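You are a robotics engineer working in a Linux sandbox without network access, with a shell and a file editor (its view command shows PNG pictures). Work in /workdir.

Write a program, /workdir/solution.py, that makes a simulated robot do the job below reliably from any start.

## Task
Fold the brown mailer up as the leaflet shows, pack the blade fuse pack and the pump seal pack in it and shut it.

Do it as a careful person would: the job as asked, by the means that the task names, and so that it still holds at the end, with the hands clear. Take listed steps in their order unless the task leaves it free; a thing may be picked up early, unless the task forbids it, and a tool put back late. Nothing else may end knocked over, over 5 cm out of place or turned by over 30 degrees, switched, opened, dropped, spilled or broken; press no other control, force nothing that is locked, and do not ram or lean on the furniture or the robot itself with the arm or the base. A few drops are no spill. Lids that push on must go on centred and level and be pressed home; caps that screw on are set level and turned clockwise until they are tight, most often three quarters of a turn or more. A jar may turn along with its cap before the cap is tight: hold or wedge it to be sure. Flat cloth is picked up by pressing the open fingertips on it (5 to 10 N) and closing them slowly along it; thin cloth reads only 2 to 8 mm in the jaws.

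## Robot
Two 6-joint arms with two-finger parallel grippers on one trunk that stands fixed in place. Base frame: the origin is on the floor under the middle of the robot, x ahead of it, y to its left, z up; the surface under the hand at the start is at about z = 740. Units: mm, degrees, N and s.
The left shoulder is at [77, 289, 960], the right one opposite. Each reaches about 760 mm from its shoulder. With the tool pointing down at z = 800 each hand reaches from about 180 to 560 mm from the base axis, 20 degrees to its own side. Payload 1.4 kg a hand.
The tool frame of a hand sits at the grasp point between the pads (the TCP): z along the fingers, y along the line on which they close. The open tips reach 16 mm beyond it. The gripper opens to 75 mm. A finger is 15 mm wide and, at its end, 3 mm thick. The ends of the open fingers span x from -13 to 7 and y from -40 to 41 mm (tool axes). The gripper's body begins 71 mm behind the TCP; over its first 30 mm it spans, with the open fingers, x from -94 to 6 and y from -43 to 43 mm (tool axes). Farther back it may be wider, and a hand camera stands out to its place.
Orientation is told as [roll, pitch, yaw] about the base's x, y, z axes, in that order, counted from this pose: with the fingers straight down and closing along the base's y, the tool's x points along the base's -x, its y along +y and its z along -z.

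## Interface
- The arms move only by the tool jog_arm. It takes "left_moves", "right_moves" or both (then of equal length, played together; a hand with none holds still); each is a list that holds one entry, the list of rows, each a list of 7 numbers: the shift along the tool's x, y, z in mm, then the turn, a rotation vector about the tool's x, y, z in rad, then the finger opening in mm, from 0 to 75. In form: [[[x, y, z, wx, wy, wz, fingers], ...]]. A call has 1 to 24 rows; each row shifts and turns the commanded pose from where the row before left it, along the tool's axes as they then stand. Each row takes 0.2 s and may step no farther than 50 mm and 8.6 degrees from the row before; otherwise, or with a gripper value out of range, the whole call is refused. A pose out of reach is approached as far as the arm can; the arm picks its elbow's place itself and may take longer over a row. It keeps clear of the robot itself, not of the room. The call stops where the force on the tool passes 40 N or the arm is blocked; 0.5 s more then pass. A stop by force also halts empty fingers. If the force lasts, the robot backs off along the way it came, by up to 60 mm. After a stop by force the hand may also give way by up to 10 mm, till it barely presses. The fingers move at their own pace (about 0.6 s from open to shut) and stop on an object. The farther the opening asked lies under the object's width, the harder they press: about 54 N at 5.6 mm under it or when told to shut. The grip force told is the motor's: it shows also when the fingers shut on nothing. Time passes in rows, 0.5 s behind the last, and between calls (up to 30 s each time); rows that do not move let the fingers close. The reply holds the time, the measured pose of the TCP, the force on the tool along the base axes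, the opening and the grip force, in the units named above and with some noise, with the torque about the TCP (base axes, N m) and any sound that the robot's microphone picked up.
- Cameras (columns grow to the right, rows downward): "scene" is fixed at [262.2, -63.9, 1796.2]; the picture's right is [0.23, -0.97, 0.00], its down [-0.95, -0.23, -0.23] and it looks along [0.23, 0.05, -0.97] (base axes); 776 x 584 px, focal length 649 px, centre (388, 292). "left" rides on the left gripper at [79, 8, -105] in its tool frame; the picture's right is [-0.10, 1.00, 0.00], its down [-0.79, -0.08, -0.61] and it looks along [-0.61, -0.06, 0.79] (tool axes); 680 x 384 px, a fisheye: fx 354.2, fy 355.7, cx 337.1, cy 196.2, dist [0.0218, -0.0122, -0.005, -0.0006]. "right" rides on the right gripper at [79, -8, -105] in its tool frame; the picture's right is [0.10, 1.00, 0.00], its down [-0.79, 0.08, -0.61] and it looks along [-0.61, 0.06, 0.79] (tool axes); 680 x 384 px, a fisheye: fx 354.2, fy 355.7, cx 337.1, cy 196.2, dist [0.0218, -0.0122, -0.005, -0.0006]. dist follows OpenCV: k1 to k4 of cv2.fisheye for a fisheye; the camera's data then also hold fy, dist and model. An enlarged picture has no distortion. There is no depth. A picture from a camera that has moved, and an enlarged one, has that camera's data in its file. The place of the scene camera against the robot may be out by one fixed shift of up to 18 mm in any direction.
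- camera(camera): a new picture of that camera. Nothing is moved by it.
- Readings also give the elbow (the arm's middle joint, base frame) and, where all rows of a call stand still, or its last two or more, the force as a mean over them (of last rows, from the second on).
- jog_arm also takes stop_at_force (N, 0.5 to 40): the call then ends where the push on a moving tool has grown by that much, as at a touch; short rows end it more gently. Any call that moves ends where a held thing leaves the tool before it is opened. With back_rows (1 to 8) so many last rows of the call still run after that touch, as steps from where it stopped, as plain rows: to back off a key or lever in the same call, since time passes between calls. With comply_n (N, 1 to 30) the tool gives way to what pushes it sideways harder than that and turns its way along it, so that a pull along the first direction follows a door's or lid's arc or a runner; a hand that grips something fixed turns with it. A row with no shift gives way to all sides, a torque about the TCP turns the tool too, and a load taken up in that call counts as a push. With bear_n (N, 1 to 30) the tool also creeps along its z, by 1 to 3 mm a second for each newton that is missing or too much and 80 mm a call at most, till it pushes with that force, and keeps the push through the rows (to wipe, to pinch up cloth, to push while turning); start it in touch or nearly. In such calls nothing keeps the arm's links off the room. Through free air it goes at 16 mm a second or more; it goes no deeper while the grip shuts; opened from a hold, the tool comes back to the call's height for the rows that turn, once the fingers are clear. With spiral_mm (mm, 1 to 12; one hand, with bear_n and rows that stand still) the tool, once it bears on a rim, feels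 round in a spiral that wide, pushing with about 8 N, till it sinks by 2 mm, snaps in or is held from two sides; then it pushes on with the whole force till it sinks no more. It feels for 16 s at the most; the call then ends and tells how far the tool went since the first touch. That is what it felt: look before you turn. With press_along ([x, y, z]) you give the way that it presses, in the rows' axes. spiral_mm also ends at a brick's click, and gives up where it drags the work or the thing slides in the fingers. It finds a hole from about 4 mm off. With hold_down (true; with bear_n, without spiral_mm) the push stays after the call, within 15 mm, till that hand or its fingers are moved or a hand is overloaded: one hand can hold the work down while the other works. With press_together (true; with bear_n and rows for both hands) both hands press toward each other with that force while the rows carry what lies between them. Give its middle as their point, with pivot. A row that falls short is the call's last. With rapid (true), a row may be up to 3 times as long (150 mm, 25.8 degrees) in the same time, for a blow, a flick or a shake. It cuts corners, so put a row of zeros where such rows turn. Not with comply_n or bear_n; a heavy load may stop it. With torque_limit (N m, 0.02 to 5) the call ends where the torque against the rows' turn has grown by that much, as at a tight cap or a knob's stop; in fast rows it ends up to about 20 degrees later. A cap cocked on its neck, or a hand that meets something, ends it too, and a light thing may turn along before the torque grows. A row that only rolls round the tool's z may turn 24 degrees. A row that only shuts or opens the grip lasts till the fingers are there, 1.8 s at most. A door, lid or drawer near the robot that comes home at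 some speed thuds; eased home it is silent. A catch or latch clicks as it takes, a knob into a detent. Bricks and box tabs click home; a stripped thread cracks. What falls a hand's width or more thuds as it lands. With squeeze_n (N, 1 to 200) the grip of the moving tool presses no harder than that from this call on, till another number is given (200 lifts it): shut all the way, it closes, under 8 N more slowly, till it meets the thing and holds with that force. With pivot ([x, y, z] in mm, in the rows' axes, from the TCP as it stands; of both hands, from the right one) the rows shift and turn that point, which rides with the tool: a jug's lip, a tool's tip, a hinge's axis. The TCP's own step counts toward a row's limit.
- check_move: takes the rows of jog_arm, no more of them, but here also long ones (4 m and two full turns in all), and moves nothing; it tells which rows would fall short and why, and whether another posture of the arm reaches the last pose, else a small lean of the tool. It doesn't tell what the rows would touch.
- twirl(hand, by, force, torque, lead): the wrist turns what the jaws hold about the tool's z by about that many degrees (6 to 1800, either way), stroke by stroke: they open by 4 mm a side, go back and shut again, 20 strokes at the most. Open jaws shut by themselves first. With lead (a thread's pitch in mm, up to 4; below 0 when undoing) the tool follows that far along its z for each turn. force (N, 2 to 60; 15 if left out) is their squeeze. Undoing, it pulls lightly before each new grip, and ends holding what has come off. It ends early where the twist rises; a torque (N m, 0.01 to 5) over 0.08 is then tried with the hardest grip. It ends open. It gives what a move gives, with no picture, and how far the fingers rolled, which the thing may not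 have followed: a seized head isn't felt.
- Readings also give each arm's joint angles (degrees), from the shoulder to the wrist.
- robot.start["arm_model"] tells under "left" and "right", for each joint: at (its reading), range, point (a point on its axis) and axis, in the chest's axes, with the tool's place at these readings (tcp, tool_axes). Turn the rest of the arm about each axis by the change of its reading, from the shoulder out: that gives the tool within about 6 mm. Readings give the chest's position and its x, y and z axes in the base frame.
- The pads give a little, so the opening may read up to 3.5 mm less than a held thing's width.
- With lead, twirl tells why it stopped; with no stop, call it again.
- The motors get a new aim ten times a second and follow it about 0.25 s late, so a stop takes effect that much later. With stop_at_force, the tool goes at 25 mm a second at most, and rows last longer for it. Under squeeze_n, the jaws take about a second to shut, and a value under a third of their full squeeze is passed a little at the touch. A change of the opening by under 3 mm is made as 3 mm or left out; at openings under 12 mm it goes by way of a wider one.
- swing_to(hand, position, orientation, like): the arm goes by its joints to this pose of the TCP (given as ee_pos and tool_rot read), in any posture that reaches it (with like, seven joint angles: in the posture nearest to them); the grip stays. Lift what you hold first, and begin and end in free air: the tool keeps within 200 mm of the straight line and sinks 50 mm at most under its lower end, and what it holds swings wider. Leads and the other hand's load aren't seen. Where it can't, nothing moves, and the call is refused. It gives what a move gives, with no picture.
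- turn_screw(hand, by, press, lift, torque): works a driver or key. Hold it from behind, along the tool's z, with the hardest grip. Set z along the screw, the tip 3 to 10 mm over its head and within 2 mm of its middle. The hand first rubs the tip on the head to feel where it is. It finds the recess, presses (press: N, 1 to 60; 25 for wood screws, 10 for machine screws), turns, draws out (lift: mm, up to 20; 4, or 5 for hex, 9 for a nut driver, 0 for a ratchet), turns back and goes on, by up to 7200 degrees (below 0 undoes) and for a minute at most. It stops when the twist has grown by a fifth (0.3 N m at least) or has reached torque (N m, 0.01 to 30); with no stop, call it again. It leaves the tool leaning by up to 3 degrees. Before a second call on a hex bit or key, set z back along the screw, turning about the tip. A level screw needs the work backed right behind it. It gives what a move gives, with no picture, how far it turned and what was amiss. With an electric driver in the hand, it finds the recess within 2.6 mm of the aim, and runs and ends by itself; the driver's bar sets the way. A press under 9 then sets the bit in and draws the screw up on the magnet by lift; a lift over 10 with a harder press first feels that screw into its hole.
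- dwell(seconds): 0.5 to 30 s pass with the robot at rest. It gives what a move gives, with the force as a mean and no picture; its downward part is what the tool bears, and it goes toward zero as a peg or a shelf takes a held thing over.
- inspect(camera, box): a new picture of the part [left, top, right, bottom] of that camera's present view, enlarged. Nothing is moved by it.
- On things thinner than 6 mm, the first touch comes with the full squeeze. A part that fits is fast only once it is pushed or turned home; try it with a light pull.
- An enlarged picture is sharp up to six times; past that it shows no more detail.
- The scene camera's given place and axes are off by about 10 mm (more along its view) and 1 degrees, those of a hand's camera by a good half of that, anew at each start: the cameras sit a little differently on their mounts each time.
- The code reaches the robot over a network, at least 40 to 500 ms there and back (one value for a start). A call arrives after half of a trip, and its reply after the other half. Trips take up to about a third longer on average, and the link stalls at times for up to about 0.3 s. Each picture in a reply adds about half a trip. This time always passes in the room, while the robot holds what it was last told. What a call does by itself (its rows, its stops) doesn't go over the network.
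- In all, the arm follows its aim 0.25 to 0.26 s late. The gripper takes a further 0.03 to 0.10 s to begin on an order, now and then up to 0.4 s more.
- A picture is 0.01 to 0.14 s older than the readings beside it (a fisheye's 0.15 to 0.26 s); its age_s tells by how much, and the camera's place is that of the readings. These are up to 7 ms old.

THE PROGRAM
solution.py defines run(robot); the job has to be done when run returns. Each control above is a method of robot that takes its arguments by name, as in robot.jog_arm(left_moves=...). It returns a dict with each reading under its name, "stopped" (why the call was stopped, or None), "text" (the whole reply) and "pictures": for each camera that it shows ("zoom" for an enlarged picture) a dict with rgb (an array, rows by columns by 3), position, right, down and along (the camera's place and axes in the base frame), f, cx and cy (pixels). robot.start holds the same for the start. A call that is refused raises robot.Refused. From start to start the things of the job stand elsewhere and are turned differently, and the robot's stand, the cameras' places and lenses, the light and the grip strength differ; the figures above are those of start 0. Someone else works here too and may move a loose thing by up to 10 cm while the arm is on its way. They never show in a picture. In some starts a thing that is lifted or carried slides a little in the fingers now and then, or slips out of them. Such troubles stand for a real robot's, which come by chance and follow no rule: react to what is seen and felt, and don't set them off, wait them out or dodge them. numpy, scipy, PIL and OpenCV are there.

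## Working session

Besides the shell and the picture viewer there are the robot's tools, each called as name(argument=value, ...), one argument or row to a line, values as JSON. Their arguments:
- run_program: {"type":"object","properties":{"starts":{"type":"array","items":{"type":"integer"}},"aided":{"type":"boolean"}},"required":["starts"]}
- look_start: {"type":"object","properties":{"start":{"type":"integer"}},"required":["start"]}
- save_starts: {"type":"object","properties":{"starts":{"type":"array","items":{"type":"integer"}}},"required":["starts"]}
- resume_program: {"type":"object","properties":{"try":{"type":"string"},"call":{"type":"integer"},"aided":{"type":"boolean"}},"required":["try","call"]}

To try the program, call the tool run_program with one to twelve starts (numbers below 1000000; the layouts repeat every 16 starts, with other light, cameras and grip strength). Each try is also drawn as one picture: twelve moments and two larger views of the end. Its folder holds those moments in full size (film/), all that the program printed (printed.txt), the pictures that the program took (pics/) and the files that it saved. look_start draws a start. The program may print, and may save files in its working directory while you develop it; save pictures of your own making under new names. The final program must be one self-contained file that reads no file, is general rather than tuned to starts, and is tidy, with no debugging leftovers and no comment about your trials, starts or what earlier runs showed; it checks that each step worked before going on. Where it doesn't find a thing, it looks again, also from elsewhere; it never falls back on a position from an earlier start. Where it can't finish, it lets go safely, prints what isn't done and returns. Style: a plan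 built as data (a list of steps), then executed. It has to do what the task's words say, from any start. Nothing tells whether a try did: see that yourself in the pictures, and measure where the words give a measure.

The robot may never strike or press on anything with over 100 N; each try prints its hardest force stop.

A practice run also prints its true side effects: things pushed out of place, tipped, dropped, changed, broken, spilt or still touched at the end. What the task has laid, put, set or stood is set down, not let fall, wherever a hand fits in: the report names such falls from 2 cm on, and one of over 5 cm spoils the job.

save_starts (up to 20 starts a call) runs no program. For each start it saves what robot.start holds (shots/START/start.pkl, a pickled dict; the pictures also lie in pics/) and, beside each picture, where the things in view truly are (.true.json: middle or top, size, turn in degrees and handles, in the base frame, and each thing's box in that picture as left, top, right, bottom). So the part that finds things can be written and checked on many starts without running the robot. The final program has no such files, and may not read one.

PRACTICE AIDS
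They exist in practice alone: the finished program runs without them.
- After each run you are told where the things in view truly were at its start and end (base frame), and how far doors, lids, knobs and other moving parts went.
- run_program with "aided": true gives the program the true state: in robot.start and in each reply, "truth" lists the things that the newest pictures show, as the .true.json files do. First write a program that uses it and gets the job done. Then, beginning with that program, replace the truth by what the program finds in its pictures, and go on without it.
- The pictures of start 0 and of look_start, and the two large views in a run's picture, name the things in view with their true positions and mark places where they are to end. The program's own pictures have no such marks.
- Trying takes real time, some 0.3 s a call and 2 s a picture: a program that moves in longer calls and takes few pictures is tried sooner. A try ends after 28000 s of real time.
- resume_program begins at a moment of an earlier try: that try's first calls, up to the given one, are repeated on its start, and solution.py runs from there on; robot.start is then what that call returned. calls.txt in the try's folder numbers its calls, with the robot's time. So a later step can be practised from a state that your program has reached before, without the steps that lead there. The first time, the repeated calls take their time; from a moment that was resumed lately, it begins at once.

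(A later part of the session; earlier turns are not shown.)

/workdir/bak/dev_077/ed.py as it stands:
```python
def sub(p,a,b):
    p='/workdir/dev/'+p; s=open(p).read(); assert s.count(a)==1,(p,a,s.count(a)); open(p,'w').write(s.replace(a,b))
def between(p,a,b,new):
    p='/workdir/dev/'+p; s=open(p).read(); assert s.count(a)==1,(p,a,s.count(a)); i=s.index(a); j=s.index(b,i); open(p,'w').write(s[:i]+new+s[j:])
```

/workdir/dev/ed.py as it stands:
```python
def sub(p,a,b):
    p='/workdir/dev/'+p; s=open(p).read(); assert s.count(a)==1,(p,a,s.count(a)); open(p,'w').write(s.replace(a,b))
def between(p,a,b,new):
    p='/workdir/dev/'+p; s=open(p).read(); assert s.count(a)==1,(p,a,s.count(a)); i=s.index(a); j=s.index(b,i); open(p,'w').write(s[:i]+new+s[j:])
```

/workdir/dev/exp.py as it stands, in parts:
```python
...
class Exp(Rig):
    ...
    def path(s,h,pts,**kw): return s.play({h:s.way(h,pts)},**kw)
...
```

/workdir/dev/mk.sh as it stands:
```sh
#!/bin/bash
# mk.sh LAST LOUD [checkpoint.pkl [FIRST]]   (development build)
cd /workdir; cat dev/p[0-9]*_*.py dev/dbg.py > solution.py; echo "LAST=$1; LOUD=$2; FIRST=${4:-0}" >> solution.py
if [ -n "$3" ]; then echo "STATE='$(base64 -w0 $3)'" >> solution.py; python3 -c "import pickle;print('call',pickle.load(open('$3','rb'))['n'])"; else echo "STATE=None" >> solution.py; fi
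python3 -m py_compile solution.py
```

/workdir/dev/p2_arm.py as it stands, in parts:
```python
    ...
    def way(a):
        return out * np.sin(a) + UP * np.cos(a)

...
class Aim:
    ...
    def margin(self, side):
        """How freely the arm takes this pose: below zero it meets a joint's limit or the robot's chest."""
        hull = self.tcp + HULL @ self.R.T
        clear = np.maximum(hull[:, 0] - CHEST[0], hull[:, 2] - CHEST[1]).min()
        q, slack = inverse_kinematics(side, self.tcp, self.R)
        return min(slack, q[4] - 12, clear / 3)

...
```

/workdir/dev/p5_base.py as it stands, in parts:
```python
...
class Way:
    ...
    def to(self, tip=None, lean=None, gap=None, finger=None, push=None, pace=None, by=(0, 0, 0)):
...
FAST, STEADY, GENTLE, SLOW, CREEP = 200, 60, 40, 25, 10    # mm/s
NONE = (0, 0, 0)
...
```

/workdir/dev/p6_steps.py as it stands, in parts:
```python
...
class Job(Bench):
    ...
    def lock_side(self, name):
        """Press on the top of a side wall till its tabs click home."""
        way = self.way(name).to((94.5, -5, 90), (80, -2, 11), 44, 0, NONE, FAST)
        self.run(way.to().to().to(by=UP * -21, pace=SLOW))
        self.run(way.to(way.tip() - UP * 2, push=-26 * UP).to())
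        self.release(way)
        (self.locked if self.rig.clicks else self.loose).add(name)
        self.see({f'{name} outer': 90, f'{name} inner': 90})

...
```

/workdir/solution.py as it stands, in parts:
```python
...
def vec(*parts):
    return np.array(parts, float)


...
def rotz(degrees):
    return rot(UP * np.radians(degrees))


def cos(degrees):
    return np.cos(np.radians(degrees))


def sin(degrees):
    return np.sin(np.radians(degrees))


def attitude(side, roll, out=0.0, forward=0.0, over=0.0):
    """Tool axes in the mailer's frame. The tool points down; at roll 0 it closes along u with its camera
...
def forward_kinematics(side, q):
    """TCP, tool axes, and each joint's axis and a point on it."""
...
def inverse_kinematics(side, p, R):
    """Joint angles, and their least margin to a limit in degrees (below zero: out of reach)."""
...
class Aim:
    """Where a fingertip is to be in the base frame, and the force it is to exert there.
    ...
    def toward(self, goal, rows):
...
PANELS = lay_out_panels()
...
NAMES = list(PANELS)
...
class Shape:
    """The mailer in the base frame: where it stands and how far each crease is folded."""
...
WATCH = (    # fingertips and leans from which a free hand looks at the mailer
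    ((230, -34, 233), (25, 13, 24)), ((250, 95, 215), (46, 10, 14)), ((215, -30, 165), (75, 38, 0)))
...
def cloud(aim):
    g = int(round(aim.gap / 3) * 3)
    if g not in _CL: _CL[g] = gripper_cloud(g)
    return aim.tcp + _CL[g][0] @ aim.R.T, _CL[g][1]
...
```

```bash
cd /workdir; cut -c1-200 runs/081_start4/log.txt | sed -n 17,150p | grep -v 'catch\|lift_side'
```

```text
      .345 roll_side r[63 -27 19] e[-6 -5 -5] p[0 0 -2] g43 | B=81 iR=88 | 368 0 -88 tilt1
      .346 roll_side r[72 -27 19] e[-3 -5 -4] p[0 0 -2] g38 | tR=67 iR=98 | 370 -1 -89
  >>#347 stopped in row 5 (right hand): the held thing left the tool; the commanded pose is now the measured one
      .350 roll_side r[109 -27 32] e[-3 -2 -5] p[0 0 -2] g23 | oR=90 tR=65 iR=115 | 374 -3 -90
      .353 roll_side r[96 -32 29] e[4 -7 -5] p[0 0 -4] g9 | tR=61 iR=119 | 366 -6 -88
      .354 roll_side r[95 -31 30] e[3 -6 -4] p[0 0 -8] g8 |  | 366 -5 -88
      .355 roll_side r[85 -28 28] e[-9 -3 -6] p[2.5  0 -12 ] g10 | tR=64 iR=116 | 371 7 -88
      .356 roll_side r[75 -26 29] e[-20 -1 -4] p[4.5  0 -12 ] g11 | tR=68 iR=112 | 374 16 -90
      .357 roll_side r[78 -27 28] e[-19 -1 -4] p[5.5 -0 -12 ] g16 | B=82 tR=74 iR=107 | 374 16 -90
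      .358 roll_side r[78 -28 29] e[-19 -3 -3] p[5.5 -0 -12 ] g20 | tR=76 iR=104 | 374 17 -90
      .359 roll_side r[98 -34 27] e[6 -9 -7] p[0 0 -4] g9 | tR=63 iR=116 | 365 -8 -87 tilt2
      .360 roll_side r[97 -34 28] e[5 -9 -7] p[0 0 -8] g8 |  | 365 -8 -87 tilt2
      .361 roll_side r[86 -32 25] e[-8 -7 -9] p[2.5  0 -12 ] g10 | tR=66 iR=114 | 370 5 -88 tilt1
      .362 roll_side r[78 -29 29] e[-17 -4 -4] p[4.5  0 -12 ] g10 | tR=69 iR=111 | 373 13 -89 tilt2
      .363 roll_side r[71 -26 30] e[-26 -1 -3] p[5.5 -0 -12 ] g13 | tR=75 iR=105 | 377 21 -90 tilt3
  >>#364 heard: click, click
      .364 roll_side r[66 -26 30] e[-32 -1 -3] p[5.5 -0 -12 ] g16 | oL=3 tR=80 iR=100 | 380 27 -91 tilt3
      .365 roll_side r[60 -21 32] e[-5 4 2] p[0 0 0] g16 | oL=1 F=88 B=88 | 384 30 -92 tilt1
      .367 roll_side r[54 -20 114] e[2 1 2] p[0 0 0] g60 | eFR=90 tR=78 | 385 31 -92
      .368 see l[232 -24 229] e[1 -2 -4] p[-0 0 0] g36 r[228 -45 239] e[0 1 6] p[0 0 0] g60 |  | 385 31 -92
   #371 383,31,-92 d-2,0,-0 q451/467 v3 L14 F=89 B=86 lid=4 eFL=88 eBL=96 eFR=90 eBR=94 oR=88 tR=75(78) iR=101
20 lock the right side wall call 371 t=811
      .372 lock_side r[94 -6 73] e[-0 -1 4] p[0 0 0] g44 |  | 385 31 -92
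      .373 lock_side r[93 -8 71] e[-1 -2 0] p[0  0 -26] g43 | tR=89 iR=91 | 385 31 -92
      .374 release r[90 -3 137] e[-3 5 5] p[0 0 0] g44 |  | 384 31 -92
      .375 see l[228 -44 230] e[-0 -2 -3] p[-0 0 0] g36 r[233 -27 238] e[2 -1 5] p[0 0 0] g44 |  | 384 31 -92
   #378 382,31,-92 d-2,0,-0 q457/474 v3 eBR=90 oR=90 tR=90 iR=90
21 lift the left side call 378 t=827
      .379 hold r[54 -58 47] e[2 -1 -2] p[0 0 0] g36 |  | 384 31 -92
      .381 hold r[57 -56 46] e[3 2 0] p[0 0 0] g3 |  | 372 -3 -91
      .382 hold r[59 -57 44] e[2 -1 -2] p[0  0 -19] g3 | F=91 | 371 -4 -91
      .383 see l[229 -34 239] e[-1 0 6] p[-0 0 0] g36 |  | 371 -4 -91
   #385 369,-3,-90 d-2,1,1 q252/253 v2
      .403 see l[229 -36 237] e[-0 -0 4] p[-0 0 0] g50 |  | 371 -5 -91
   #405 369,-6,-91 d-2,-1,0 q254/256 v2 L61 oL=21
22 roll the left side wall in call 405 t=881
      .407 raise_side l[170 -20 84] e[1 2 -1] p[-0.4 0  0.3] g74 | iL=4 tL=5 oL=49 | 371 -5 -91
      .408 raise_side l[147 -22 101] e[-3 -0 3] p[-0.7 0  0.4] g74 | oL=63 | 371 -5 -91
      .409 raise_side l[124 -22 109] e[-1 -0 1] p[-0.5 0 -0.1] g74 | oL=76 | 371 -5 -91
      .410 raise_side l[101 -26 111] e[-1 -4 0] p[-0.5 0 -0.3] g74 | oL=88 | 371 -5 -91
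      .411 roll_side l[80 -22 115] e[-3 0 6] p[-2.1 0 -0.6] g75 | iL=13 tL=14 oL=90 | 371 -5 -91
      .412 roll_side l[67 -22 108] e[-3 0 5] p[-1.5 -0 -1.8] g75 | tL=29 | 371 -5 -91
      .413 roll_side l[54 -22 93] e[-4 -0 -0] p[-0.8 -0 -2.8] g75 | tL=50 | 371 -5 -91
      .414 roll_side l[50 -22 76] e[2 -0 -4] p[0.2 -0 -3.1] g75 | tL=72 | 371 -5 -91
      .415 roll_side l[47 -24 58] e[5 -2 -6] p[0.2 0 -2.9] g75 | tL=93 | 371 -5 -91
      .416 roll_side l[44 -24 48] e[1 -2 -3] p[-0.2 0.2 -2.2] g63 | tL=99 eBL=93 | 371 -5 -91
      .417 roll_side l[47 -23 40] e[-1 -1 -0] p[-0.4 0.3 -1.7] g54 | iL=23 | 371 -5 -91
      .418 roll_side l[58 -22 31] e[1 -0 1] p[-0.2 0.4 -1.4] g43 | iL=38 | 371 -5 -91
      .419 roll_side l[58 -22 31] e[0 0 -0] p[-0 0 -2] g43 |  | 371 -5 -91
      .420 let_go r[53 -56 44] e[-1 2 1] p[0 0 0] g3 |  | 371 -5 -91 tilt1
      .422 let_go r[171 -57 135] e[1 13 5] p[0 0 0] g36 |  | 371 -4 -91
      .423 roll_side l[62 -23 21] e[-8 -1 -3] p[-0 0 -2] g43 | iL=54 | 369 -11 -90
      .424 roll_side l[68 -25 22] e[-7 -3 -1] p[-0 0 -2] g39 | iL=60 | 369 -10 -89
  >>#425 stopped in row 6 (left hand): the held thing left the tool; the commanded pose is now the measured one
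      .428 roll_side l[104 -24 35] e[-8 0 -2] p[-0 0 -2] g24 | iL=106 tL=69 eFL=92 | 373 -11 -89
      .430 roll_side l[92 -29 31] e[4 -5 -6] p[-0 0 -4] g10 | iL=108 tL=72 eBL=90 eFL=90 | 365 -10 -91
      .431 roll_side l[90 -28 31] e[2 -4 -6] p[-0 0 -8] g9 |  | 366 -11 -91
      .432 roll_side l[81 -28 29] e[-8 -4 -7] p[2.5  0 -12 ] g10 | iL=104 tL=76 | 370 -21 -90
  >>#433 heard: click, click
      .433 roll_side l[71 -24 31] e[-20 -1 -4] p[4.5 -0 -12 ] g12 | iL=100 tL=80 | 376 -31 -89 tilt1
      .434 roll_side l[76 -25 29] e[5 -0 -2] p[-0 0 0] g14 |  | 375 -25 -88
      .436 roll_side l[60 -19 111] e[-1 3 2] p[-0 0 0] g60 | iL=98 | 375 -29 -88
      .437 see l[231 -37 237] e[2 -1 4] p[-0 0 0] g60 r[230 -32 231] e[0 0 -2] p[0 0 0] g36 |  | 375 -29 -88
   #440 374,-30,-88 d-1,-1,0 q328/344 v3 L21 oL=88 tL=77(81) iL=99
23 lock the left side wall call 440 t=937
      .441 lock_side l[94 -7 73] e[-1 -2 4] p[-0 0 0] g44 |  | 380 -37 -90
      .442 lock_side l[94 -9 71] e[1 -2 1] p[-0  0 -26] g43 | iL=91 tL=89 | 380 -37 -90
      .443 release l[89 -5 135] e[-5 4 3] p[-0 0 0] g44 |  | 380 -37 -90
      .444 see l[233 -25 239] e[2 -1 6] p[-0 0 0] g44 |  | 380 -37 -90
   #447 379,-37,-90 d-1,-0,0 q340/348 v3 eBL=90 oL=90 tL=90 iL=90
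```

```bash
cd /workdir; for s in 10 14 15 2 3 5 6 9; do echo == $s; grep -B2 -A2 'lock the' runs/077_start$s/log.txt | grep -v '!!' | grep '^      \.' | awk -F'|' '{printf "%s |%s ;", substr($1,7,14), $3} END{print ""}'; done; grep -A3 'lock the left' runs/081_start4/log.txt; grep -n '44[01]' runs/081_start4/calls.txt | cut -c1-200
```

```text
== 10
.376 see l[231 | 383 20 -93 ;.380 lock_side | 383 20 -93 ;.440 see l[228 | 392 -1 -90 ;.444 lock_side | 396 -8 -92 ;.445 lock_side | 396 -8 -92 ;
== 14
.368 see l[230 | 382 23 -96 ;.372 lock_side | 388 33 -93 ;.373 lock_side | 388 33 -93 ;.432 see l[229 | 389 -17 -85 ;.436 lock_side | 397 -32 -89 ;.437 lock_side | 397 -32 -89 ;
== 15
.379 see l[229 | 393 16 -99 ;.383 lock_side | 393 16 -99 ;.446 see l[231 | 386 -30 -86 ;.450 lock_side | 391 -40 -89 ;.451 lock_side | 391 -40 -89 ;
== 2
.360 see l[230 | 376 18 -96 ;.364 lock_side | 376 18 -96 ;.425 see l[231 | 376 -26 -88 ;.429 lock_side | 381 -35 -90 ;.430 lock_side | 381 -35 -90 ;
== 3
.373 see l[231 | 380 14 -96 ;.377 lock_side | 380 14 -96 ;.438 see l[229 | 384 -26 -85 ;.442 lock_side | 391 -39 -89 ;.443 lock_side | 391 -39 -89 ;
== 5
.372 see l[230 | 363 23 -94 ;.376 lock_side | 363 23 -94 ;.438 see l[227 | 363 7 -90 ;.442 lock_side | 367 0 -92 ;.443 lock_side | 367 0 -92 ;
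== 6
.367 see l[231 | 379 20 -94 ;.371 lock_side | 379 20 -94 ;.431 see l[231 | 378 -16 -86 ;.435 lock_side | 391 -27 -91 ;.436 lock_side | 391 -27 -91 ;
== 9
.400 see l[229 | 374 15 -99 ;.404 lock_side | 374 15 -99 ;.465 see l[230 | 377 -32 -89 ;.469 lock_side | 382 -41 -91 ;.470 lock_side | 382 -41 -91 ;
23 lock the left side wall call 440 t=937
      .441 lock_side l[94 -7 73] e[-1 -2 4] p[-0 0 0] g44 |  | 380 -37 -90
      .442 lock_side l[94 -9 71] e[1 -2 1] p[-0  0 -26] g43 | iL=91 tL=89 | 380 -37 -90
      .443 release l[89 -5 135] e[-5 4 3] p[-0 0 0] g44 |  | 380 -37 -90
200:200 440.4 s jog_arm
201:201 441.6 s jog_arm
440:440 938.5 s camera
441:441 944.9 s jog_arm
```

```bash
cd /workdir; cat dev/fake.py | cut -c1-220; python3 dev/fake.py 4 2>&1 | cut -c1-200; sed -n '/^def attitude/,/^$/p' dev/p1_geom.py; ls runs/081_start4/film
```

```text
"""kinematic dry run of solution.py: python3 dev/fake.py [start]"""
import sys,pickle,json,numpy as np,os
sys.path.insert(0,'/workdir'); os.makedirs('/tmp/fake',exist_ok=True); os.chdir('/tmp/fake')
import solution as S
from scipy.spatial.transform import Rotation as Rot
class Fake:
    class Refused(Exception): pass
    def __init__(s,n):
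        s.start=pickle.load(open(f'/workdir/shots/{n}/start.pkl','rb')); s.start['truth']=json.load(open([f'/workdir/shots/{n}/pics/'+f for f in os.listdir(f'/workdir/shots/{n}/pics') if 'scene' in f and 'true' in f][0])
        s.P={h:[np.array(s.start[h+'_ee_pos']),Rot.from_euler('xyz',s.start[h+'_tool_rot'],degrees=True).as_matrix()@np.diag([-1.,1,-1]),75] for h in S.SIDE}; s.t=0
        if S.STATE:
            d=pickle.loads(S.base64.b64decode(S.STATE)); s.start['truth']=None
            for h in S.SIDE: s.P[h]=[*d['hands'][h]['command'],d['hands'][h]['opening']]
    def reply(s):
        s.start["time"]=100 if S.STATE else 0
        r=dict(text='click' if sys._getframe(1).f_code.co_name=='jog_arm' else '',stopped=None,time=s.t)
        for h,(p,R,g) in s.P.items():
            r[h+'_ee_pos']=p; r[h+'_tool_rot']=Rot.from_matrix(R@np.diag([-1.,1,-1])).as_euler('xyz',degrees=True); r[h+'_finger_gap']=g; r[h+'_joint angles']=[0]*7
        return r
    def jog_arm(s,**k):
        for h in S.SIDE:
            for r in k.get(h+'_moves',[[]])[0]:
                assert np.linalg.norm(r[:3])<50 and np.linalg.norm(r[3:6])<.15 and 0<=r[6]<=75
                p,R,_=s.P[h]; s.P[h]=[p+R@r[:3],R@S.rot(r[3:6]),r[6]]
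        s.t+=.7+.2*len((k.get('left_moves') or k.get('right_moves'))[0]); return s.reply()
    def swing_to(s,**k): return s.reply()
    def dwell(s,seconds): s.t+=seconds; return s.reply()
    def camera(s,camera): return dict(pictures={camera:dict(s.start['pictures'][camera])})
S.FAKE=True
_here=S.Hand.here
def here(self,finger=0): return self.aim.by_finger(finger) if hasattr(self,"aim") else _here(self,finger)
S.Hand.here=here
S.FAKE=True
n=int(sys.argv[1]) if sys.argv[1:] else 12; F=Fake(n); T={t['name']:t for t in json.load(open(f'/workdir/shots/{n}/pics/000_scene.true.json'))['things']}
EDGE={0:225,1:200,2:265,3:295,4:165,5:275,6:170,7:335,8:250,9:265,10:175,11:145,12:230,13:180,14:145,15:225}
P={k:(S.vec(*T[k]['centre'][:2],740),T[k]['yaw']) for k in S.PACKS}; packed=set()
def survey(J):
    J.park(*S.SIDE)
    if J.surveyed is None: m=T['brown mailer']; J.shape=S.Shape(S.vec(*m['centre'][:2],740),m['yaw'],J.shape.angles)
    return True
S.Bench.survey=survey; S.table_front=lambda v:EDGE[n]; S.Bench.view=lambda *a:None; S.find_pack=lambda v,k,*a:P[k]
_grip=S.Rig.grip
def grip(s,name,o,sq=200):
    _grip(s,name,o,sq); k='blade fuse pack' if name=='left' else 'pump seal pack'; f=sys._getframe(1).f_code.co_name
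    if f=='put_aside': P[k]=(s.hands[name].aim.tip*S.vec(1,1,0)+S.UP*740,0)
    if f=='pack': packed.add(k)
    if sq==12: s.hands[name].width=50
    return s.hands[name].width
S.Rig.grip=grip; S.PLAN=[s._replace(done=lambda J,k,_:k in packed) if s.done is S.Job.is_packed else s for s in S.PLAN]
if os.path.exists('log.txt'): os.remove('log.txt')
F.start["time"]=100 if S.STATE else 0
S.run(F)
steps 19 20 21 22 23  t=146
def attitude(side, roll, out=0.0, forward=0.0, over=0.0):
    """Tool axes in the mailer's frame. The tool points down; at roll 0 it closes along u with its camera
    toward the robot, at roll 90 along v with its camera outward. It then leans outward and toward the robot,
    and last is turned over toward the robot about u."""
    down = np.array([[0.0, -1, 0], [-1, 0, 0], [0, 0, -1]])
    R = rot(np.radians([over, 0, 0])) @ rot(np.radians([forward, out, 0])) @ rotz(roll) @ down
    return np.diag([side, 1, 1]) @ R @ np.diag([1, side, 1])

00_740s.png
01_740s.png
02_780s.png
03_780s.png
04_824s.png
05_824s.png
06_869s.png
07_869s.png
08_917s.png
09_917s.png
10_957s.png
11_957s.png
```

```bash
cd /workdir; cat > /tmp/path.py <<'E'
import sys; sys.path.insert(0,'/workdir')
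import solution as S, numpy as np, cv2
from solution import *
def clear(a,side,sh):
    P,L=cloud(a)
    ax, at = forward_kinematics(side, inverse_kinematics(side, a.tcp, a.R)[0])[2:]; o = -side * ax[4]; e1 = ax[3]; e2 = np.cross(o, e1)
    mot = np.array([at[4] + o * d + r * (cos(t) * e1 + sin(t) * e2) for d in (35, 55, 78, 100) for t in range(0, 360, 20) for r in (16, 33)])
    ex=a.tcp+np.array([(x,y,z) for x in np.linspace(-94,6,8) for y in (-62,62) for z in (-50,-65,-80)])@a.R.T
    P=np.r_[P,mot,ex]; L=np.r_[L,['motor']*len(mot),['slide']*len(ex)]; best={}
    for j,name in enumerate(NAMES):
        Q=(P-sh.t[j])@sh.R[j]
        for i in np.flatnonzero(np.abs(Q[:,2]-1.35)<25):
            e=max(0,-cv2.pointPolygonTest(np.float32(PANELS[name][3]),(float(Q[i,0]),float(Q[i,1])),True)); d=np.hypot(e,Q[i,2]-1.35)-1.35
            k=(str(L[i]),name)
            if d<18 and d<best.get(k,99): best[k]=round(d)
    return best
def aim(side,tip,lean,gap,finger=0,O=vec(375,0,740),yaw=-90):
    M=rotz(yaw); return Aim(O+M@(vec(side,1,1)*tip),M@attitude(side,*lean),gap,finger*side)
ang=dict.fromkeys(NAMES[1:],90.); ang.update({'lid':4,'tuck':0,'left wing':0,'right wing':0})
sh=Shape(vec(375,0,740),-90,ang)
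if __name__=='__main__':
  for side in (-1,):
    A=aim(side,*WATCH[0],60); B=aim(side,(94.5,-5,90),(80,-2,11),44); C=aim(side,(94.5,-5,69),(80,-2,11),44)
    for a in [*A.toward(B,10),C]: print((a.tip-sh.origin).round(),clear(a,side,sh))
E
python3 /tmp/path.py
```

```text
[-31. 216. 219.] {}
[-28. 203. 204.] {}
[-25. 189. 190.] {}
[-22. 176. 176.] {}
[-20. 162. 162.] {}
[-17. 149. 147.] {}
[-14. 135. 133.] {('finger', 'tuck'): 7, ('body', 'tuck'): 2}
[-11. 122. 119.] {('finger', 'lid'): 12, ('finger', 'tuck'): -1, ('body', 'tuck'): -1, ('slide', 'tuck'): 5, ('finger', 'left wing'): 17}
[ -8. 108. 104.] {('finger', 'lid'): 3, ('body', 'lid'): 14, ('slide', 'lid'): 8, ('finger', 'tuck'): -1, ('body', 'tuck'): 4, ('slide', 'tuck'): -1, ('finger', 'left wing'): 14, ('slide', 'left wing'): 15}
[-5. 94. 90.] {('finger', 'lid'): 2, ('body', 'lid'): 9, ('slide', 'lid'): -1, ('finger', 'tuck'): 4, ('body', 'tuck'): 9, ('slide', 'tuck'): -1, ('finger', 'left wing'): 15, ('slide', 'left wing'): 5}
[-5. 94. 69.] {('finger', 'lid'): 4, ('body', 'lid'): 10, ('slide', 'lid'): -1, ('body', 'tuck'): 14, ('motor', 'tuck'): 2, ('slide', 'tuck'): -1, ('tip', 'left front ear'): 3, ('tip', 'left back ear'): 15, ('finger', 'left wing'): 17, ('slide', 'left wing'): 6, ('tip', 'left outer'): 1, ('finger', 'left outer'): 18, ('tip', 'left top'): -1, ('tip', 'left inner'): 0}
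```

```bash
cd /workdir; cat > /tmp/p2.py <<'E'
import sys; sys.path.insert(0,'/tmp')
from path import *
for lean,gap,v in (((80,-2,11),44,-5),((90,-2,11),44,-5),((92,0,14),36,-8),((90,0,16),36,-8),((95,0,14),30,-8),((90,4,16),36,-8),((85,0,16),36,-8)):
    side=-1
    print(lean,gap,v,{k:d for k,d in clear(aim(side,(94.5,v,69),lean,gap),side,sh).items() if k[0]!='tip'})
    print('   margin',[round(aim(1,(94.5,v,69),lean,gap,0,vec(x,y,740),yaw).margin(1)) for x in (355,375,410) for y,yaw in ((0,-90),(35,-97),(35,-85))], inverse_kinematics(1,aim(1,(94.5,v,69),lean,gap).tcp,aim(1,(94.5,v,69),lean,gap).R)[0])
for side in (-1,):
    A=aim(side,*WATCH[0],60); B=aim(side,(125,-30,105),(90,0,16),36); C=aim(side,(94.5,-8,90),(90,0,16),36)
    for a in [*A.toward(B,8),*B.toward(C,3)]: print((a.tip-sh.origin).round(),clear(a,side,sh))
E
python3 /tmp/p2.py
```

```text
(80, -2, 11) 44 -5 {('finger', 'lid'): 4, ('body', 'lid'): 10, ('slide', 'lid'): -1, ('body', 'tuck'): 14, ('motor', 'tuck'): 2, ('slide', 'tuck'): -1, ('finger', 'left wing'): 17, ('slide', 'left wing'): 6, ('finger', 'left outer'): 18}
   margin [36, 31, 39, 43, 38, 45, 46, 41, 43] [ 42.1  30.6 103.1  39.4  98.8 -38.4]
(90, -2, 11) 44 -5 {('slide', 'lid'): 6, ('motor', 'tuck'): 0, ('slide', 'tuck'): 10, ('slide', 'left wing'): 6, ('finger', 'left outer'): 18}
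   margin [36, 32, 38, 43, 39, 45, 47, 41, 44] [ 43.   29.9 104.8  38.6  98.9 -47.5]
(92, 0, 14) 36 -8 {('slide', 'lid'): 13, ('motor', 'tuck'): 12, ('slide', 'left wing'): 13, ('finger', 'left outer'): 17, ('finger', 'left top'): 18, ('finger', 'left inner'): 18}
   margin [34, 30, 35, 39, 37, 40, 51, 47, 50] [ 43.8  26.5 110.4  32.8  99.6 -49.1]
(90, 0, 16) 36 -8 {('slide', 'lid'): 16, ('motor', 'tuck'): 17, ('slide', 'left wing'): 16, ('finger', 'left outer'): 16, ('finger', 'left top'): 17, ('finger', 'left inner'): 17}
   margin [34, 30, 34, 37, 36, 39, 49, 47, 51] [ 44.3  25.8 112.   30.6 101.1 -46.8]
(95, 0, 14) 30 -8 {('slide', 'lid'): 14, ('motor', 'tuck'): 15, ('slide', 'left wing'): 13, ('finger', 'left outer'): 18}
   margin [34, 30, 35, 38, 36, 40, 50, 48, 51] [ 44.   26.3 111.   32.6  99.7 -51.9]
(90, 4, 16) 36 -8 {('slide', 'lid'): 16, ('slide', 'left wing'): 16, ('finger', 'left outer'): 16, ('finger', 'left top'): 17, ('finger', 'left inner'): 17}
   margin [34, 30, 35, 37, 35, 39, 49, 47, 51] [ 42.8  23.3 115.4  26.8  97.9 -48.2]
(85, 0, 16) 36 -8 {('slide', 'lid'): 8, ('motor', 'tuck'): 14, ('slide', 'tuck'): 13, ('slide', 'left wing'): 15, ('finger', 'left outer'): 16, ('finger', 'left top'): 17, ('finger', 'left inner'): 17}
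   margin [34, 29, 35, 39, 35, 40, 50, 47, 52] [ 43.8  26.1 111.2  31.  101.  -42.3]
[-34. 217. 217.] {}
[-33. 204. 201.] {}
[-33. 191. 185.] {}
[-32. 178. 169.] {}
[-32. 164. 153.] {}
[-31. 151. 137.] {('slide', 'tuck'): 15}
[-30. 138. 121.] {}
[-30. 125. 105.] {}
[-23. 115. 100.] {}
[-15. 105.  95.] {}
[-8. 94. 90.] {('slide', 'lid'): 14, ('slide', 'tuck'): 14, ('slide', 'left wing'): 15, ('tip', 'left outer'): 18}
```

```bash
cd /workdir; python3 - <<'E'
import sys; sys.path.insert(0,'dev')
from ed import *
sub('p6_steps.py',"way = self.way(name).to((94.5, -5, 90), (80, -2, 11), 44, 0, NONE, FAST)","way = self.way(name).to((130, -35, 110), (90, 0, 17), 34, 0, NONE, FAST).to((94.5, -8, 90))")
E
dev/mk.sh 33 0 runs/077_start2/ck_30.pkl; python3 dev/fake.py 2 2>&1 | grep -v 'body vs' | tail; grep -v '!!' runs/077_start2/log.txt | sed -n '/^30 fold/,/^32/p' | cut -c1-180
```

```text
call 555
steps 30 31 32 DONE t=98
30 fold the tuck flap call 555 t=1054
      .556 fold_tuck r[53 43 212] e[1 1 -1] p[0 0 0] g50 |  | 362 -7 -91
      .558 fold_tuck r[53 13 180] e[1 1 -2] p[0 1.7 0 ] g2 | tk=72 | 363 -7 -91
      .559 fold_tuck r[52 13 182] e[0 -1 -1] p[-0  2.1 -4.9] g2 |  | 363 -8 -91
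      .560 fold_tuck r[53  9 177] e[1 2 2] p[-0  1.9 -4.3] g13 | lid=14 tk=65 | 363 -8 -91
      .561 fold_tuck r[53  7 175] e[1 3 8] p[-0.1 1.6 -4.2] g19 |  | 363 -8 -91
      .562 fold_tuck r[54  8 175] e[2 2 14] p[-0.2 1.4 -4.7] g24 |  | 363 -8 -91
      .563 fold_tuck r[53 16 172] e[1 4 15] p[-0.4 1.4 -5.7] g24 | lid=11 tk=86 | 363 -8 -91
      .564 fold_tuck r[52 22 165] e[0 4 11] p[-0.2 1.6 -5.7] g25 | lid=9 tk=109 | 363 -8 -91
      .565 fold_tuck r[53 22 165] e[1 2 11] p[-0.2 1.6 -5.6] g25 |  | 363 -8 -91
      .567 fold_tuck r[175 -38 219] e[5 7 -1] p[0 0 0] g44 | lid=12 tk=89 | 362 -9 -91
      .568 see r[231 -36 230] e[1 -1 -3] p[0 0 0] g44 |  | 362 -9 -91
   #570 367,-4,-90 d5,5,1 q129/159 v2 L6 lid=4(12) tk=102(89)
31 tilt the lid call 570 t=1082
      .571 let_go l[52 -58 45] e[-2 4 3] p[-0 0 0] g3 |  | 362 -9 -91
      .573 let_go l[174 -63 131] e[4 7 1] p[-0 0 0] g36 | lid=7 tk=62 | 362 -9 -91
      .574 see l[230 -35 230] e[1 0 -3] p[-0 0 0] g36 |  | 362 -9 -91
   #577 368,-5,-90 d6,4,1 q308/346 v3 lid=8 tk=105(62)
      .578 tilt_lid r[12 26 178] e[4 -3 9] p[0 0 -2] g24 | lid=9 tk=81 | 362 -8 -91
      .579 tilt_lid r[13 11 169] e[5 -13  4] p[-0 -0.4 -4.5] g24 | lid=19 tk=96 | 362 -8 -91
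      .580 tilt_lid r[13  5 167] e[5 -8 6] p[-0.4 1.1 -5.4] g24 | lid=21 | 362 -8 -91
      .581 tilt_lid r[13  1 166] e[5 -5 8] p[-0.4 1 -4.7] g24 |  | 362 -8 -91
      .582 tilt_lid r[13 -20 151] e[5 -11  3] p[-0.5 0.8 -3.9] g24 | lid=36 tk=92 | 362 -8 -91
      .583 tilt_lid r[13 -9 136] e[5 -5 1] p[-0.5 1.6 -3.3] g24 | lid=45 tk=83 | 362 -8 -91
      .584 tilt_lid r[172 -10 222] e[2 -0 2] p[0 0 0] g24 | lid=20 tk=62 | 376 -3 -91
      .585 see r[231 -31 237] e[0 1 4] p[0 0 0] g24 |  | 376 -3 -91
   #588 381,1,-90 d5,4,1 q448/455 v3 L78 lid=23(20) tk=62
32 shut the lid call 588 t=1108
```

resume_program(
  try="077_start2",
  call=555,
  aided=true,
)

```text
start 2: the program ran to its end; ended at 1162 s after 55 calls; force stops 0; side effects: none; picture: runs/082_start2/film.png
truly, at the start (base frame, mm): brown mailer middle [451.0, -157.0, 741.0], turned -89.0 degrees; blade fuse pack middle [485.0, 198.0, 749.0], turned -86.0 degrees; brown mailer inside top [455.0, -157.0, 743.0], turned -89.0 degrees; pump seal pack middle [463.0, -492.0, 749.0], turned -89.0 degrees; brown mailer right front ear middle [368.0, -279.0, 741.0], turned to -0.0 degrees (shut 90.0, open 0.0); brown mailer front wall middle [364.0, -160.0, 741.0], turned to 0.0 degrees (shut 90.0, open 0.0); brown mailer right outer wall middle [455.0, -287.0, 741.0], turned to -0.0 degrees (shut 90.0, open 0.0); brown mailer right wall top middle [456.0, -322.0, 741.0], turned to 0.0 degrees (shut 90.0, open 0.0); brown mailer right inner wall middle [457.0, -356.0, 741.0], turned to 0.0 degrees (shut 90.0, open 0.0); brown mailer left front ear middle [362.0, -40.0, 741.0], turned to -0.0 degrees (shut 90.0, open 0.0); brown mailer right back ear middle [541.0, -275.0, 741.0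], turned to 0.0 degrees (shut 90.0, open 0.0); brown mailer left inner wall middle [446.0, 42.0, 741.0], turned to 0.0 degrees (shut 90.0, open 0.0); brown mailer left wall top middle [447.0, 8.0, 741.0], turned to 0.0 degrees (shut 90.0, open 0.0); brown mailer left outer wall middle [448.0, -27.0, 741.0], turned to -0.0 degrees (shut 90.0, open 0.0); brown mailer back wall middle [539.0, -155.0, 741.0], turned to -0.0 degrees (shut 90.0, open 0.0); brown mailer right lid wing middle [629.0, -263.0, 741.0], turned to 0.0 degrees (shut 90.0, open 0.0)
truly, at the end (base frame, mm): brown mailer middle [370.0, -5.0, 741.0], turned -93.0 degrees; brown mailer left wall top middle [375.0, 90.0, 805.0], turned to 89.3 degrees (shut 90.0, open 0.0); brown mailer right wall top middle [366.0, -100.0, 804.0], turned to 92.7 degrees (shut 90.0, open 0.0); brown mailer left front ear middle [343.0, 92.0, 772.0], turned to 89.5 degrees (shut 90.0, open 0.0); brown mailer right front ear middle [334.0, -98.0, 772.0], turned to 89.5 degrees (shut 90.0, open 0.0); brown mailer left outer wall middle [375.0, 94.0, 773.0], turned to 89.6 degrees (shut 90.0, open 0.0); brown mailer right outer wall middle [366.0, -103.0, 773.0], turned to 89.6 degrees (shut 90.0, open 0.0); brown mailer left inner wall middle [374.0, 86.0, 774.0], turned to 90.0 degrees (shut 90.0, open 0.0); brown mailer right inner wall middle [366.0, -96.0, 773.0], turned to 86.6 degrees (shut 90.0, open 0.0); brown mailer left lid wing middle [375.0, 80.0, 779.0], turned to 94.0 degrees (shut 90.0, open 0.0); brown mailer right lid wing middle [367.0, -90.0, 779.0], turned to 94.3 degrees (shut 90.0, open 0.0)
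truly, parts that move: brown mailer right front ear turns from 90 (shut) to 0 (open) degrees: -0 at the start, -11.7 to 152.1 on the way, 89.5 at the end; brown mailer front wall turns from 90 (shut) to 0 (open) degrees: 0 at the start, -0.1 to 142 on the way, 89.4 at the end; brown mailer right outer wall turns from 90 (shut) to 0 (open) degrees: -0 at the start, -0 to 90.4 on the way, 89.6 at the end; brown mailer right wall top turns from 90 (shut) to 0 (open) degrees: 0 at the start, -0.4 to 94.1 on the way, 92.7 at the end; brown mailer right inner wall turns from 90 (shut) to 0 (open) degrees: 0 at the start, 0 to 111.6 on the way, 86.6 at the end; brown mailer left front ear turns from 90 (shut) to 0 (open) degrees: -0 at the start, -11.7 to 150.4 on the way, 89.5 at the end; brown mailer right back ear turns from 90 (shut) to 0 (open) degrees: 0 at the start, -7.7 to 150.8 on the way, 89.5 at the end; brown mailer left inner wall turns from 90 (shut) to 0 (open) degrees: 0 at the start, 0 to 110.2 on the way, 90 at the end
steps 30 31 32 DONE t=1162
```

```bash
cd /workdir; cut -c1-200 runs/082_start2/log.txt
```

```text
30 fold the tuck flap call 555 t=1054
      .556 fold_tuck r[52 43 211] e[-0 1 -2] p[0 0 0] g50 | eFR=90 F=90 oR=90 tR=93 iR=87 eFL=90 eBR=90 iL=90 tL=89 oL=90 B=90 wR=94 eBL=90 wL=94 lid=6 | 362 -7 -91
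      .558 fold_tuck r[52 13 180] e[0 1 -2] p[0 1.7 0 ] g2 | tk=72 | 362 -8 -91
      .559 fold_tuck r[52 13 183] e[-0 -1 -1] p[-0  2.2 -5.1] g2 | lid=7 | 363 -8 -91
      .560 fold_tuck r[53  7 171] e[1 0 -4] p[-0  2.1 -4.5] g13 | lid=10 tk=88 | 363 -8 -91
      .561 fold_tuck r[53  4 164] e[1 -0 -3] p[-0.1 1.9 -3.9] g18 | tk=97 | 363 -8 -91
      .562 fold_tuck r[53  7 161] e[1 1 0] p[-0.2 1.9 -3.5] g25 | tk=102 | 363 -8 -91
      .563 fold_tuck r[52 13 159] e[-0 1 2] p[-0.3 2 -3.4] g25 | lid=7 tk=111 | 363 -8 -91
      .564 fold_tuck r[51 20 156] e[-1 2 1] p[-0.2 2 -3.6] g25 | lid=5 tk=121 | 363 -8 -91
      .565 fold_tuck r[52 20 151] e[-0 -0 -3] p[-0.1 1.9 -3.7] g25 | lid=7 tk=128 | 363 -8 -91
      .567 fold_tuck r[175 -38 220] e[5 7 -0] p[0 0 0] g44 | tk=74 | 363 -8 -91
      .568 let_go l[51 -58 45] e[-2 4 3] p[-0 0 0] g3 |  | 363 -8 -91
      .570 let_go l[171 -60 132] e[1 10 2] p[-0 0 0] g36 |  | 363 -8 -91
      .571 see l[230 -33 231] e[-0 0 -2] p[-0 0 0] g36 r[231 -35 230] e[1 -1 -3] p[0 0 0] g44 |  | 363 -8 -91
   #574 369,-4,-90 d6,4,1 q331/355 v3 L68 F=90 B=90 lid=8 tk=74 eFL=90 eBL=90 wL=98(94) oL=90 tL=90 iL=90 eFR=90 eBR=90 wR=95 oR=90 tR=90(93) iR=90(87)
31 tilt the lid call 574 t=1089
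      .575 tilt_lid r[12 30 179] e[4 -0 3] p[0 0 -2] g24 | lid=9 tk=81 | 363 -8 -91
      .576 tilt_lid r[13 14 171] e[5 -8 -0] p[0 -0.4 -4.5] g24 | lid=17 tk=96 | 363 -8 -91
      .577 tilt_lid r[13  9 170] e[5 -2 3] p[-0.4 0.7 -5 ] g24 |  | 363 -8 -91
      .578 tilt_lid r[13  4 168] e[5 0 4] p[-0.8 0.9 -4.4] g24 | lid=20 | 363 -8 -91
      .579 tilt_lid r[12 -17 154] e[4 -4 1] p[-0.9 0.6 -3.7] g24 | lid=34 | 363 -8 -91
      .580 tilt_lid r[12 -7 135] e[4 -4 0] p[-0.9 1.3 -3.2] g24 | lid=43 | 363 -8 -91
      .581 tilt_lid r[173 -10 222] e[3 0 2] p[0 0 0] g24 | lid=19 tk=74 | 371 -4 -91
      .582 see r[230 -33 236] e[1 1 3] p[0 0 0] g24 |  | 371 -4 -91
   #585 376,0,-90 d5,4,1 q432/439 v3 L79 lid=22 tk=74
32 shut the lid call 585 t=1107
      .586 tuck_in r[8 -24 168] e[-0 -1 0] p[0 0 0] g61 | tk=76 | 371 -4 -91
      .587 tuck_in r[8 -27 161] e[-0 -1 3] p[0  0 -0.4] g61 | lid=22 tk=82 | 371 -4 -91
      .588 tuck_in r[8 -30 148] e[-0 -2 2] p[0  0.1 -1.3] g56 | lid=26 tk=94 | 371 -4 -91
      .589 tuck_in r[9 -27 134] e[1 -0 -2] p[0  0.2 -2.1] g52 | lid=30 tk=108 | 372 -4 -91
      .590 tuck_in r[9 -25 128] e[1 -2 0] p[-0  0.3 -2.3] g45 | lid=33 tk=116 | 372 -4 -91
      .591 tuck_in r[9 -33 117] e[1 -2 1] p[-0.1 0.5 -2.3] g45 | lid=40 | 372 -4 -91
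      .592 tuck_in r[9 -38 106] e[1 -1 2] p[-0.2 0.6 -2.4] g45 | lid=46 | 372 -4 -91
   #594 378,-0,-90 d6,4,1 q126/131 v2 L19 lid=49(46) tk=111(115)
      .595 tuck_in r[8 -43 96] e[-0 -3 2] p[0  0 -1.8] g45 | lid=52 | 372 -4 -91
      .596 tuck_in r[8 -45 88] e[0 -3 2] p[0  0.3 -1.9] g45 | lid=56 | 372 -4 -91
      .597 tuck_in r[8 -46 77] e[0 -1 0] p[-0  0.5 -2.2] g45 | lid=63 | 373 -4 -91
      .598 tuck_in r[8 -46 68] e[0 -1 -1] p[-0.1 0.6 -2.2] g45 | lid=68 | 373 -4 -91
      .599 tuck_in r[8 -3 88] e[-0 13 5] p[-0 -0.5 -3 ] g75 | tk=104 | 371 -5 -92
      .600 shut_lid r[7 -6 70] e[-1 0 -4] p[0  0 -4.5] g75 | lid=89 tk=91 | 370 -5 -93
      .601 shut_lid r[8 -6 67] e[-0 1 -1] p[0.1 -0 -4.1] g75 | lid=91 tk=88 | 370 -5 -93
      .602 shut_lid r[8 -6 67] e[-0 1 2] p[0.1 -0.1 -4.1] g75 |  | 370 -5 -93
      .603 shut_lid r[9 -6 67] e[1 -0 1] p[0  0 -12] g75 |  | 370 -5 -93
      .605 release r[3  1 146] e[-6 7 9] p[0 0 0] g75 |  | 370 -5 -93
      .606 see r[231 -37 237] e[1 -2 4] p[0 0 0] g75 |  | 370 -5 -93
   #609 376,-1,-92 d6,4,1 q282/319 v3 lid=92 tk=90
      .610 park l[426 -109 184] e[-1 0 -1] p[-0 0 0] g36 r[432 -84 184] e[-0 -2 -1] p[0 0 0] g75 |  | 370 -5 -93
```

```bash
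cd /workdir; dev/mk.sh 33 0; for s in 4 12 9; do python3 dev/fake.py $s 2>&1 | grep -v 'body vs' | tail -8 | cut -c1-200; done; mkdir -p bak/dev_083; cp dev/p*.py dev/dbg.py bak/dev_083/; tail -2 solution.py
```

```text
  !! survey:38 right ik 1  wp0 q=[23.6  4.6 88.7 86.8 89.4 23.2]
  !! fold_front_wall:1386 right motor vs tuck 8 wp8
  !! fold_tuck:1597 right ik -9  wp2 q=[ 26.3  49.4  30.   96.6  67.3 -61.6]
steps 0 1 3 3 4 6 7 8 10 12 14 16 18 19 20 21 22 23 24 25 26 27 28 29 30 31 32 DONE t=913
  !! fold_front_wall:1386 right motor vs tuck 8 wp8
  !! fold_tuck:1597 right ik -9  wp2 q=[ 26.3  49.4  30.   96.6  67.3 -61.6]
steps 0 1 3 3 4 6 7 8 10 12 14 16 18 19 20 21 22 23 24 25 26 27 28 29 30 31 32 DONE t=913
  !! fold_front_wall:1386 right motor vs tuck 8 wp8
  !! fold_tuck:1597 right ik -9  wp2 q=[ 26.3  49.4  30.   96.6  67.3 -61.6]
steps 0 1 2 3 3 3 4 6 7 8 10 12 14 16 18 19 20 21 22 23 24 25 26 27 28 29 30 31 32 DONE t=948
LAST=33; LOUD=0; FIRST=0
STATE=None
```

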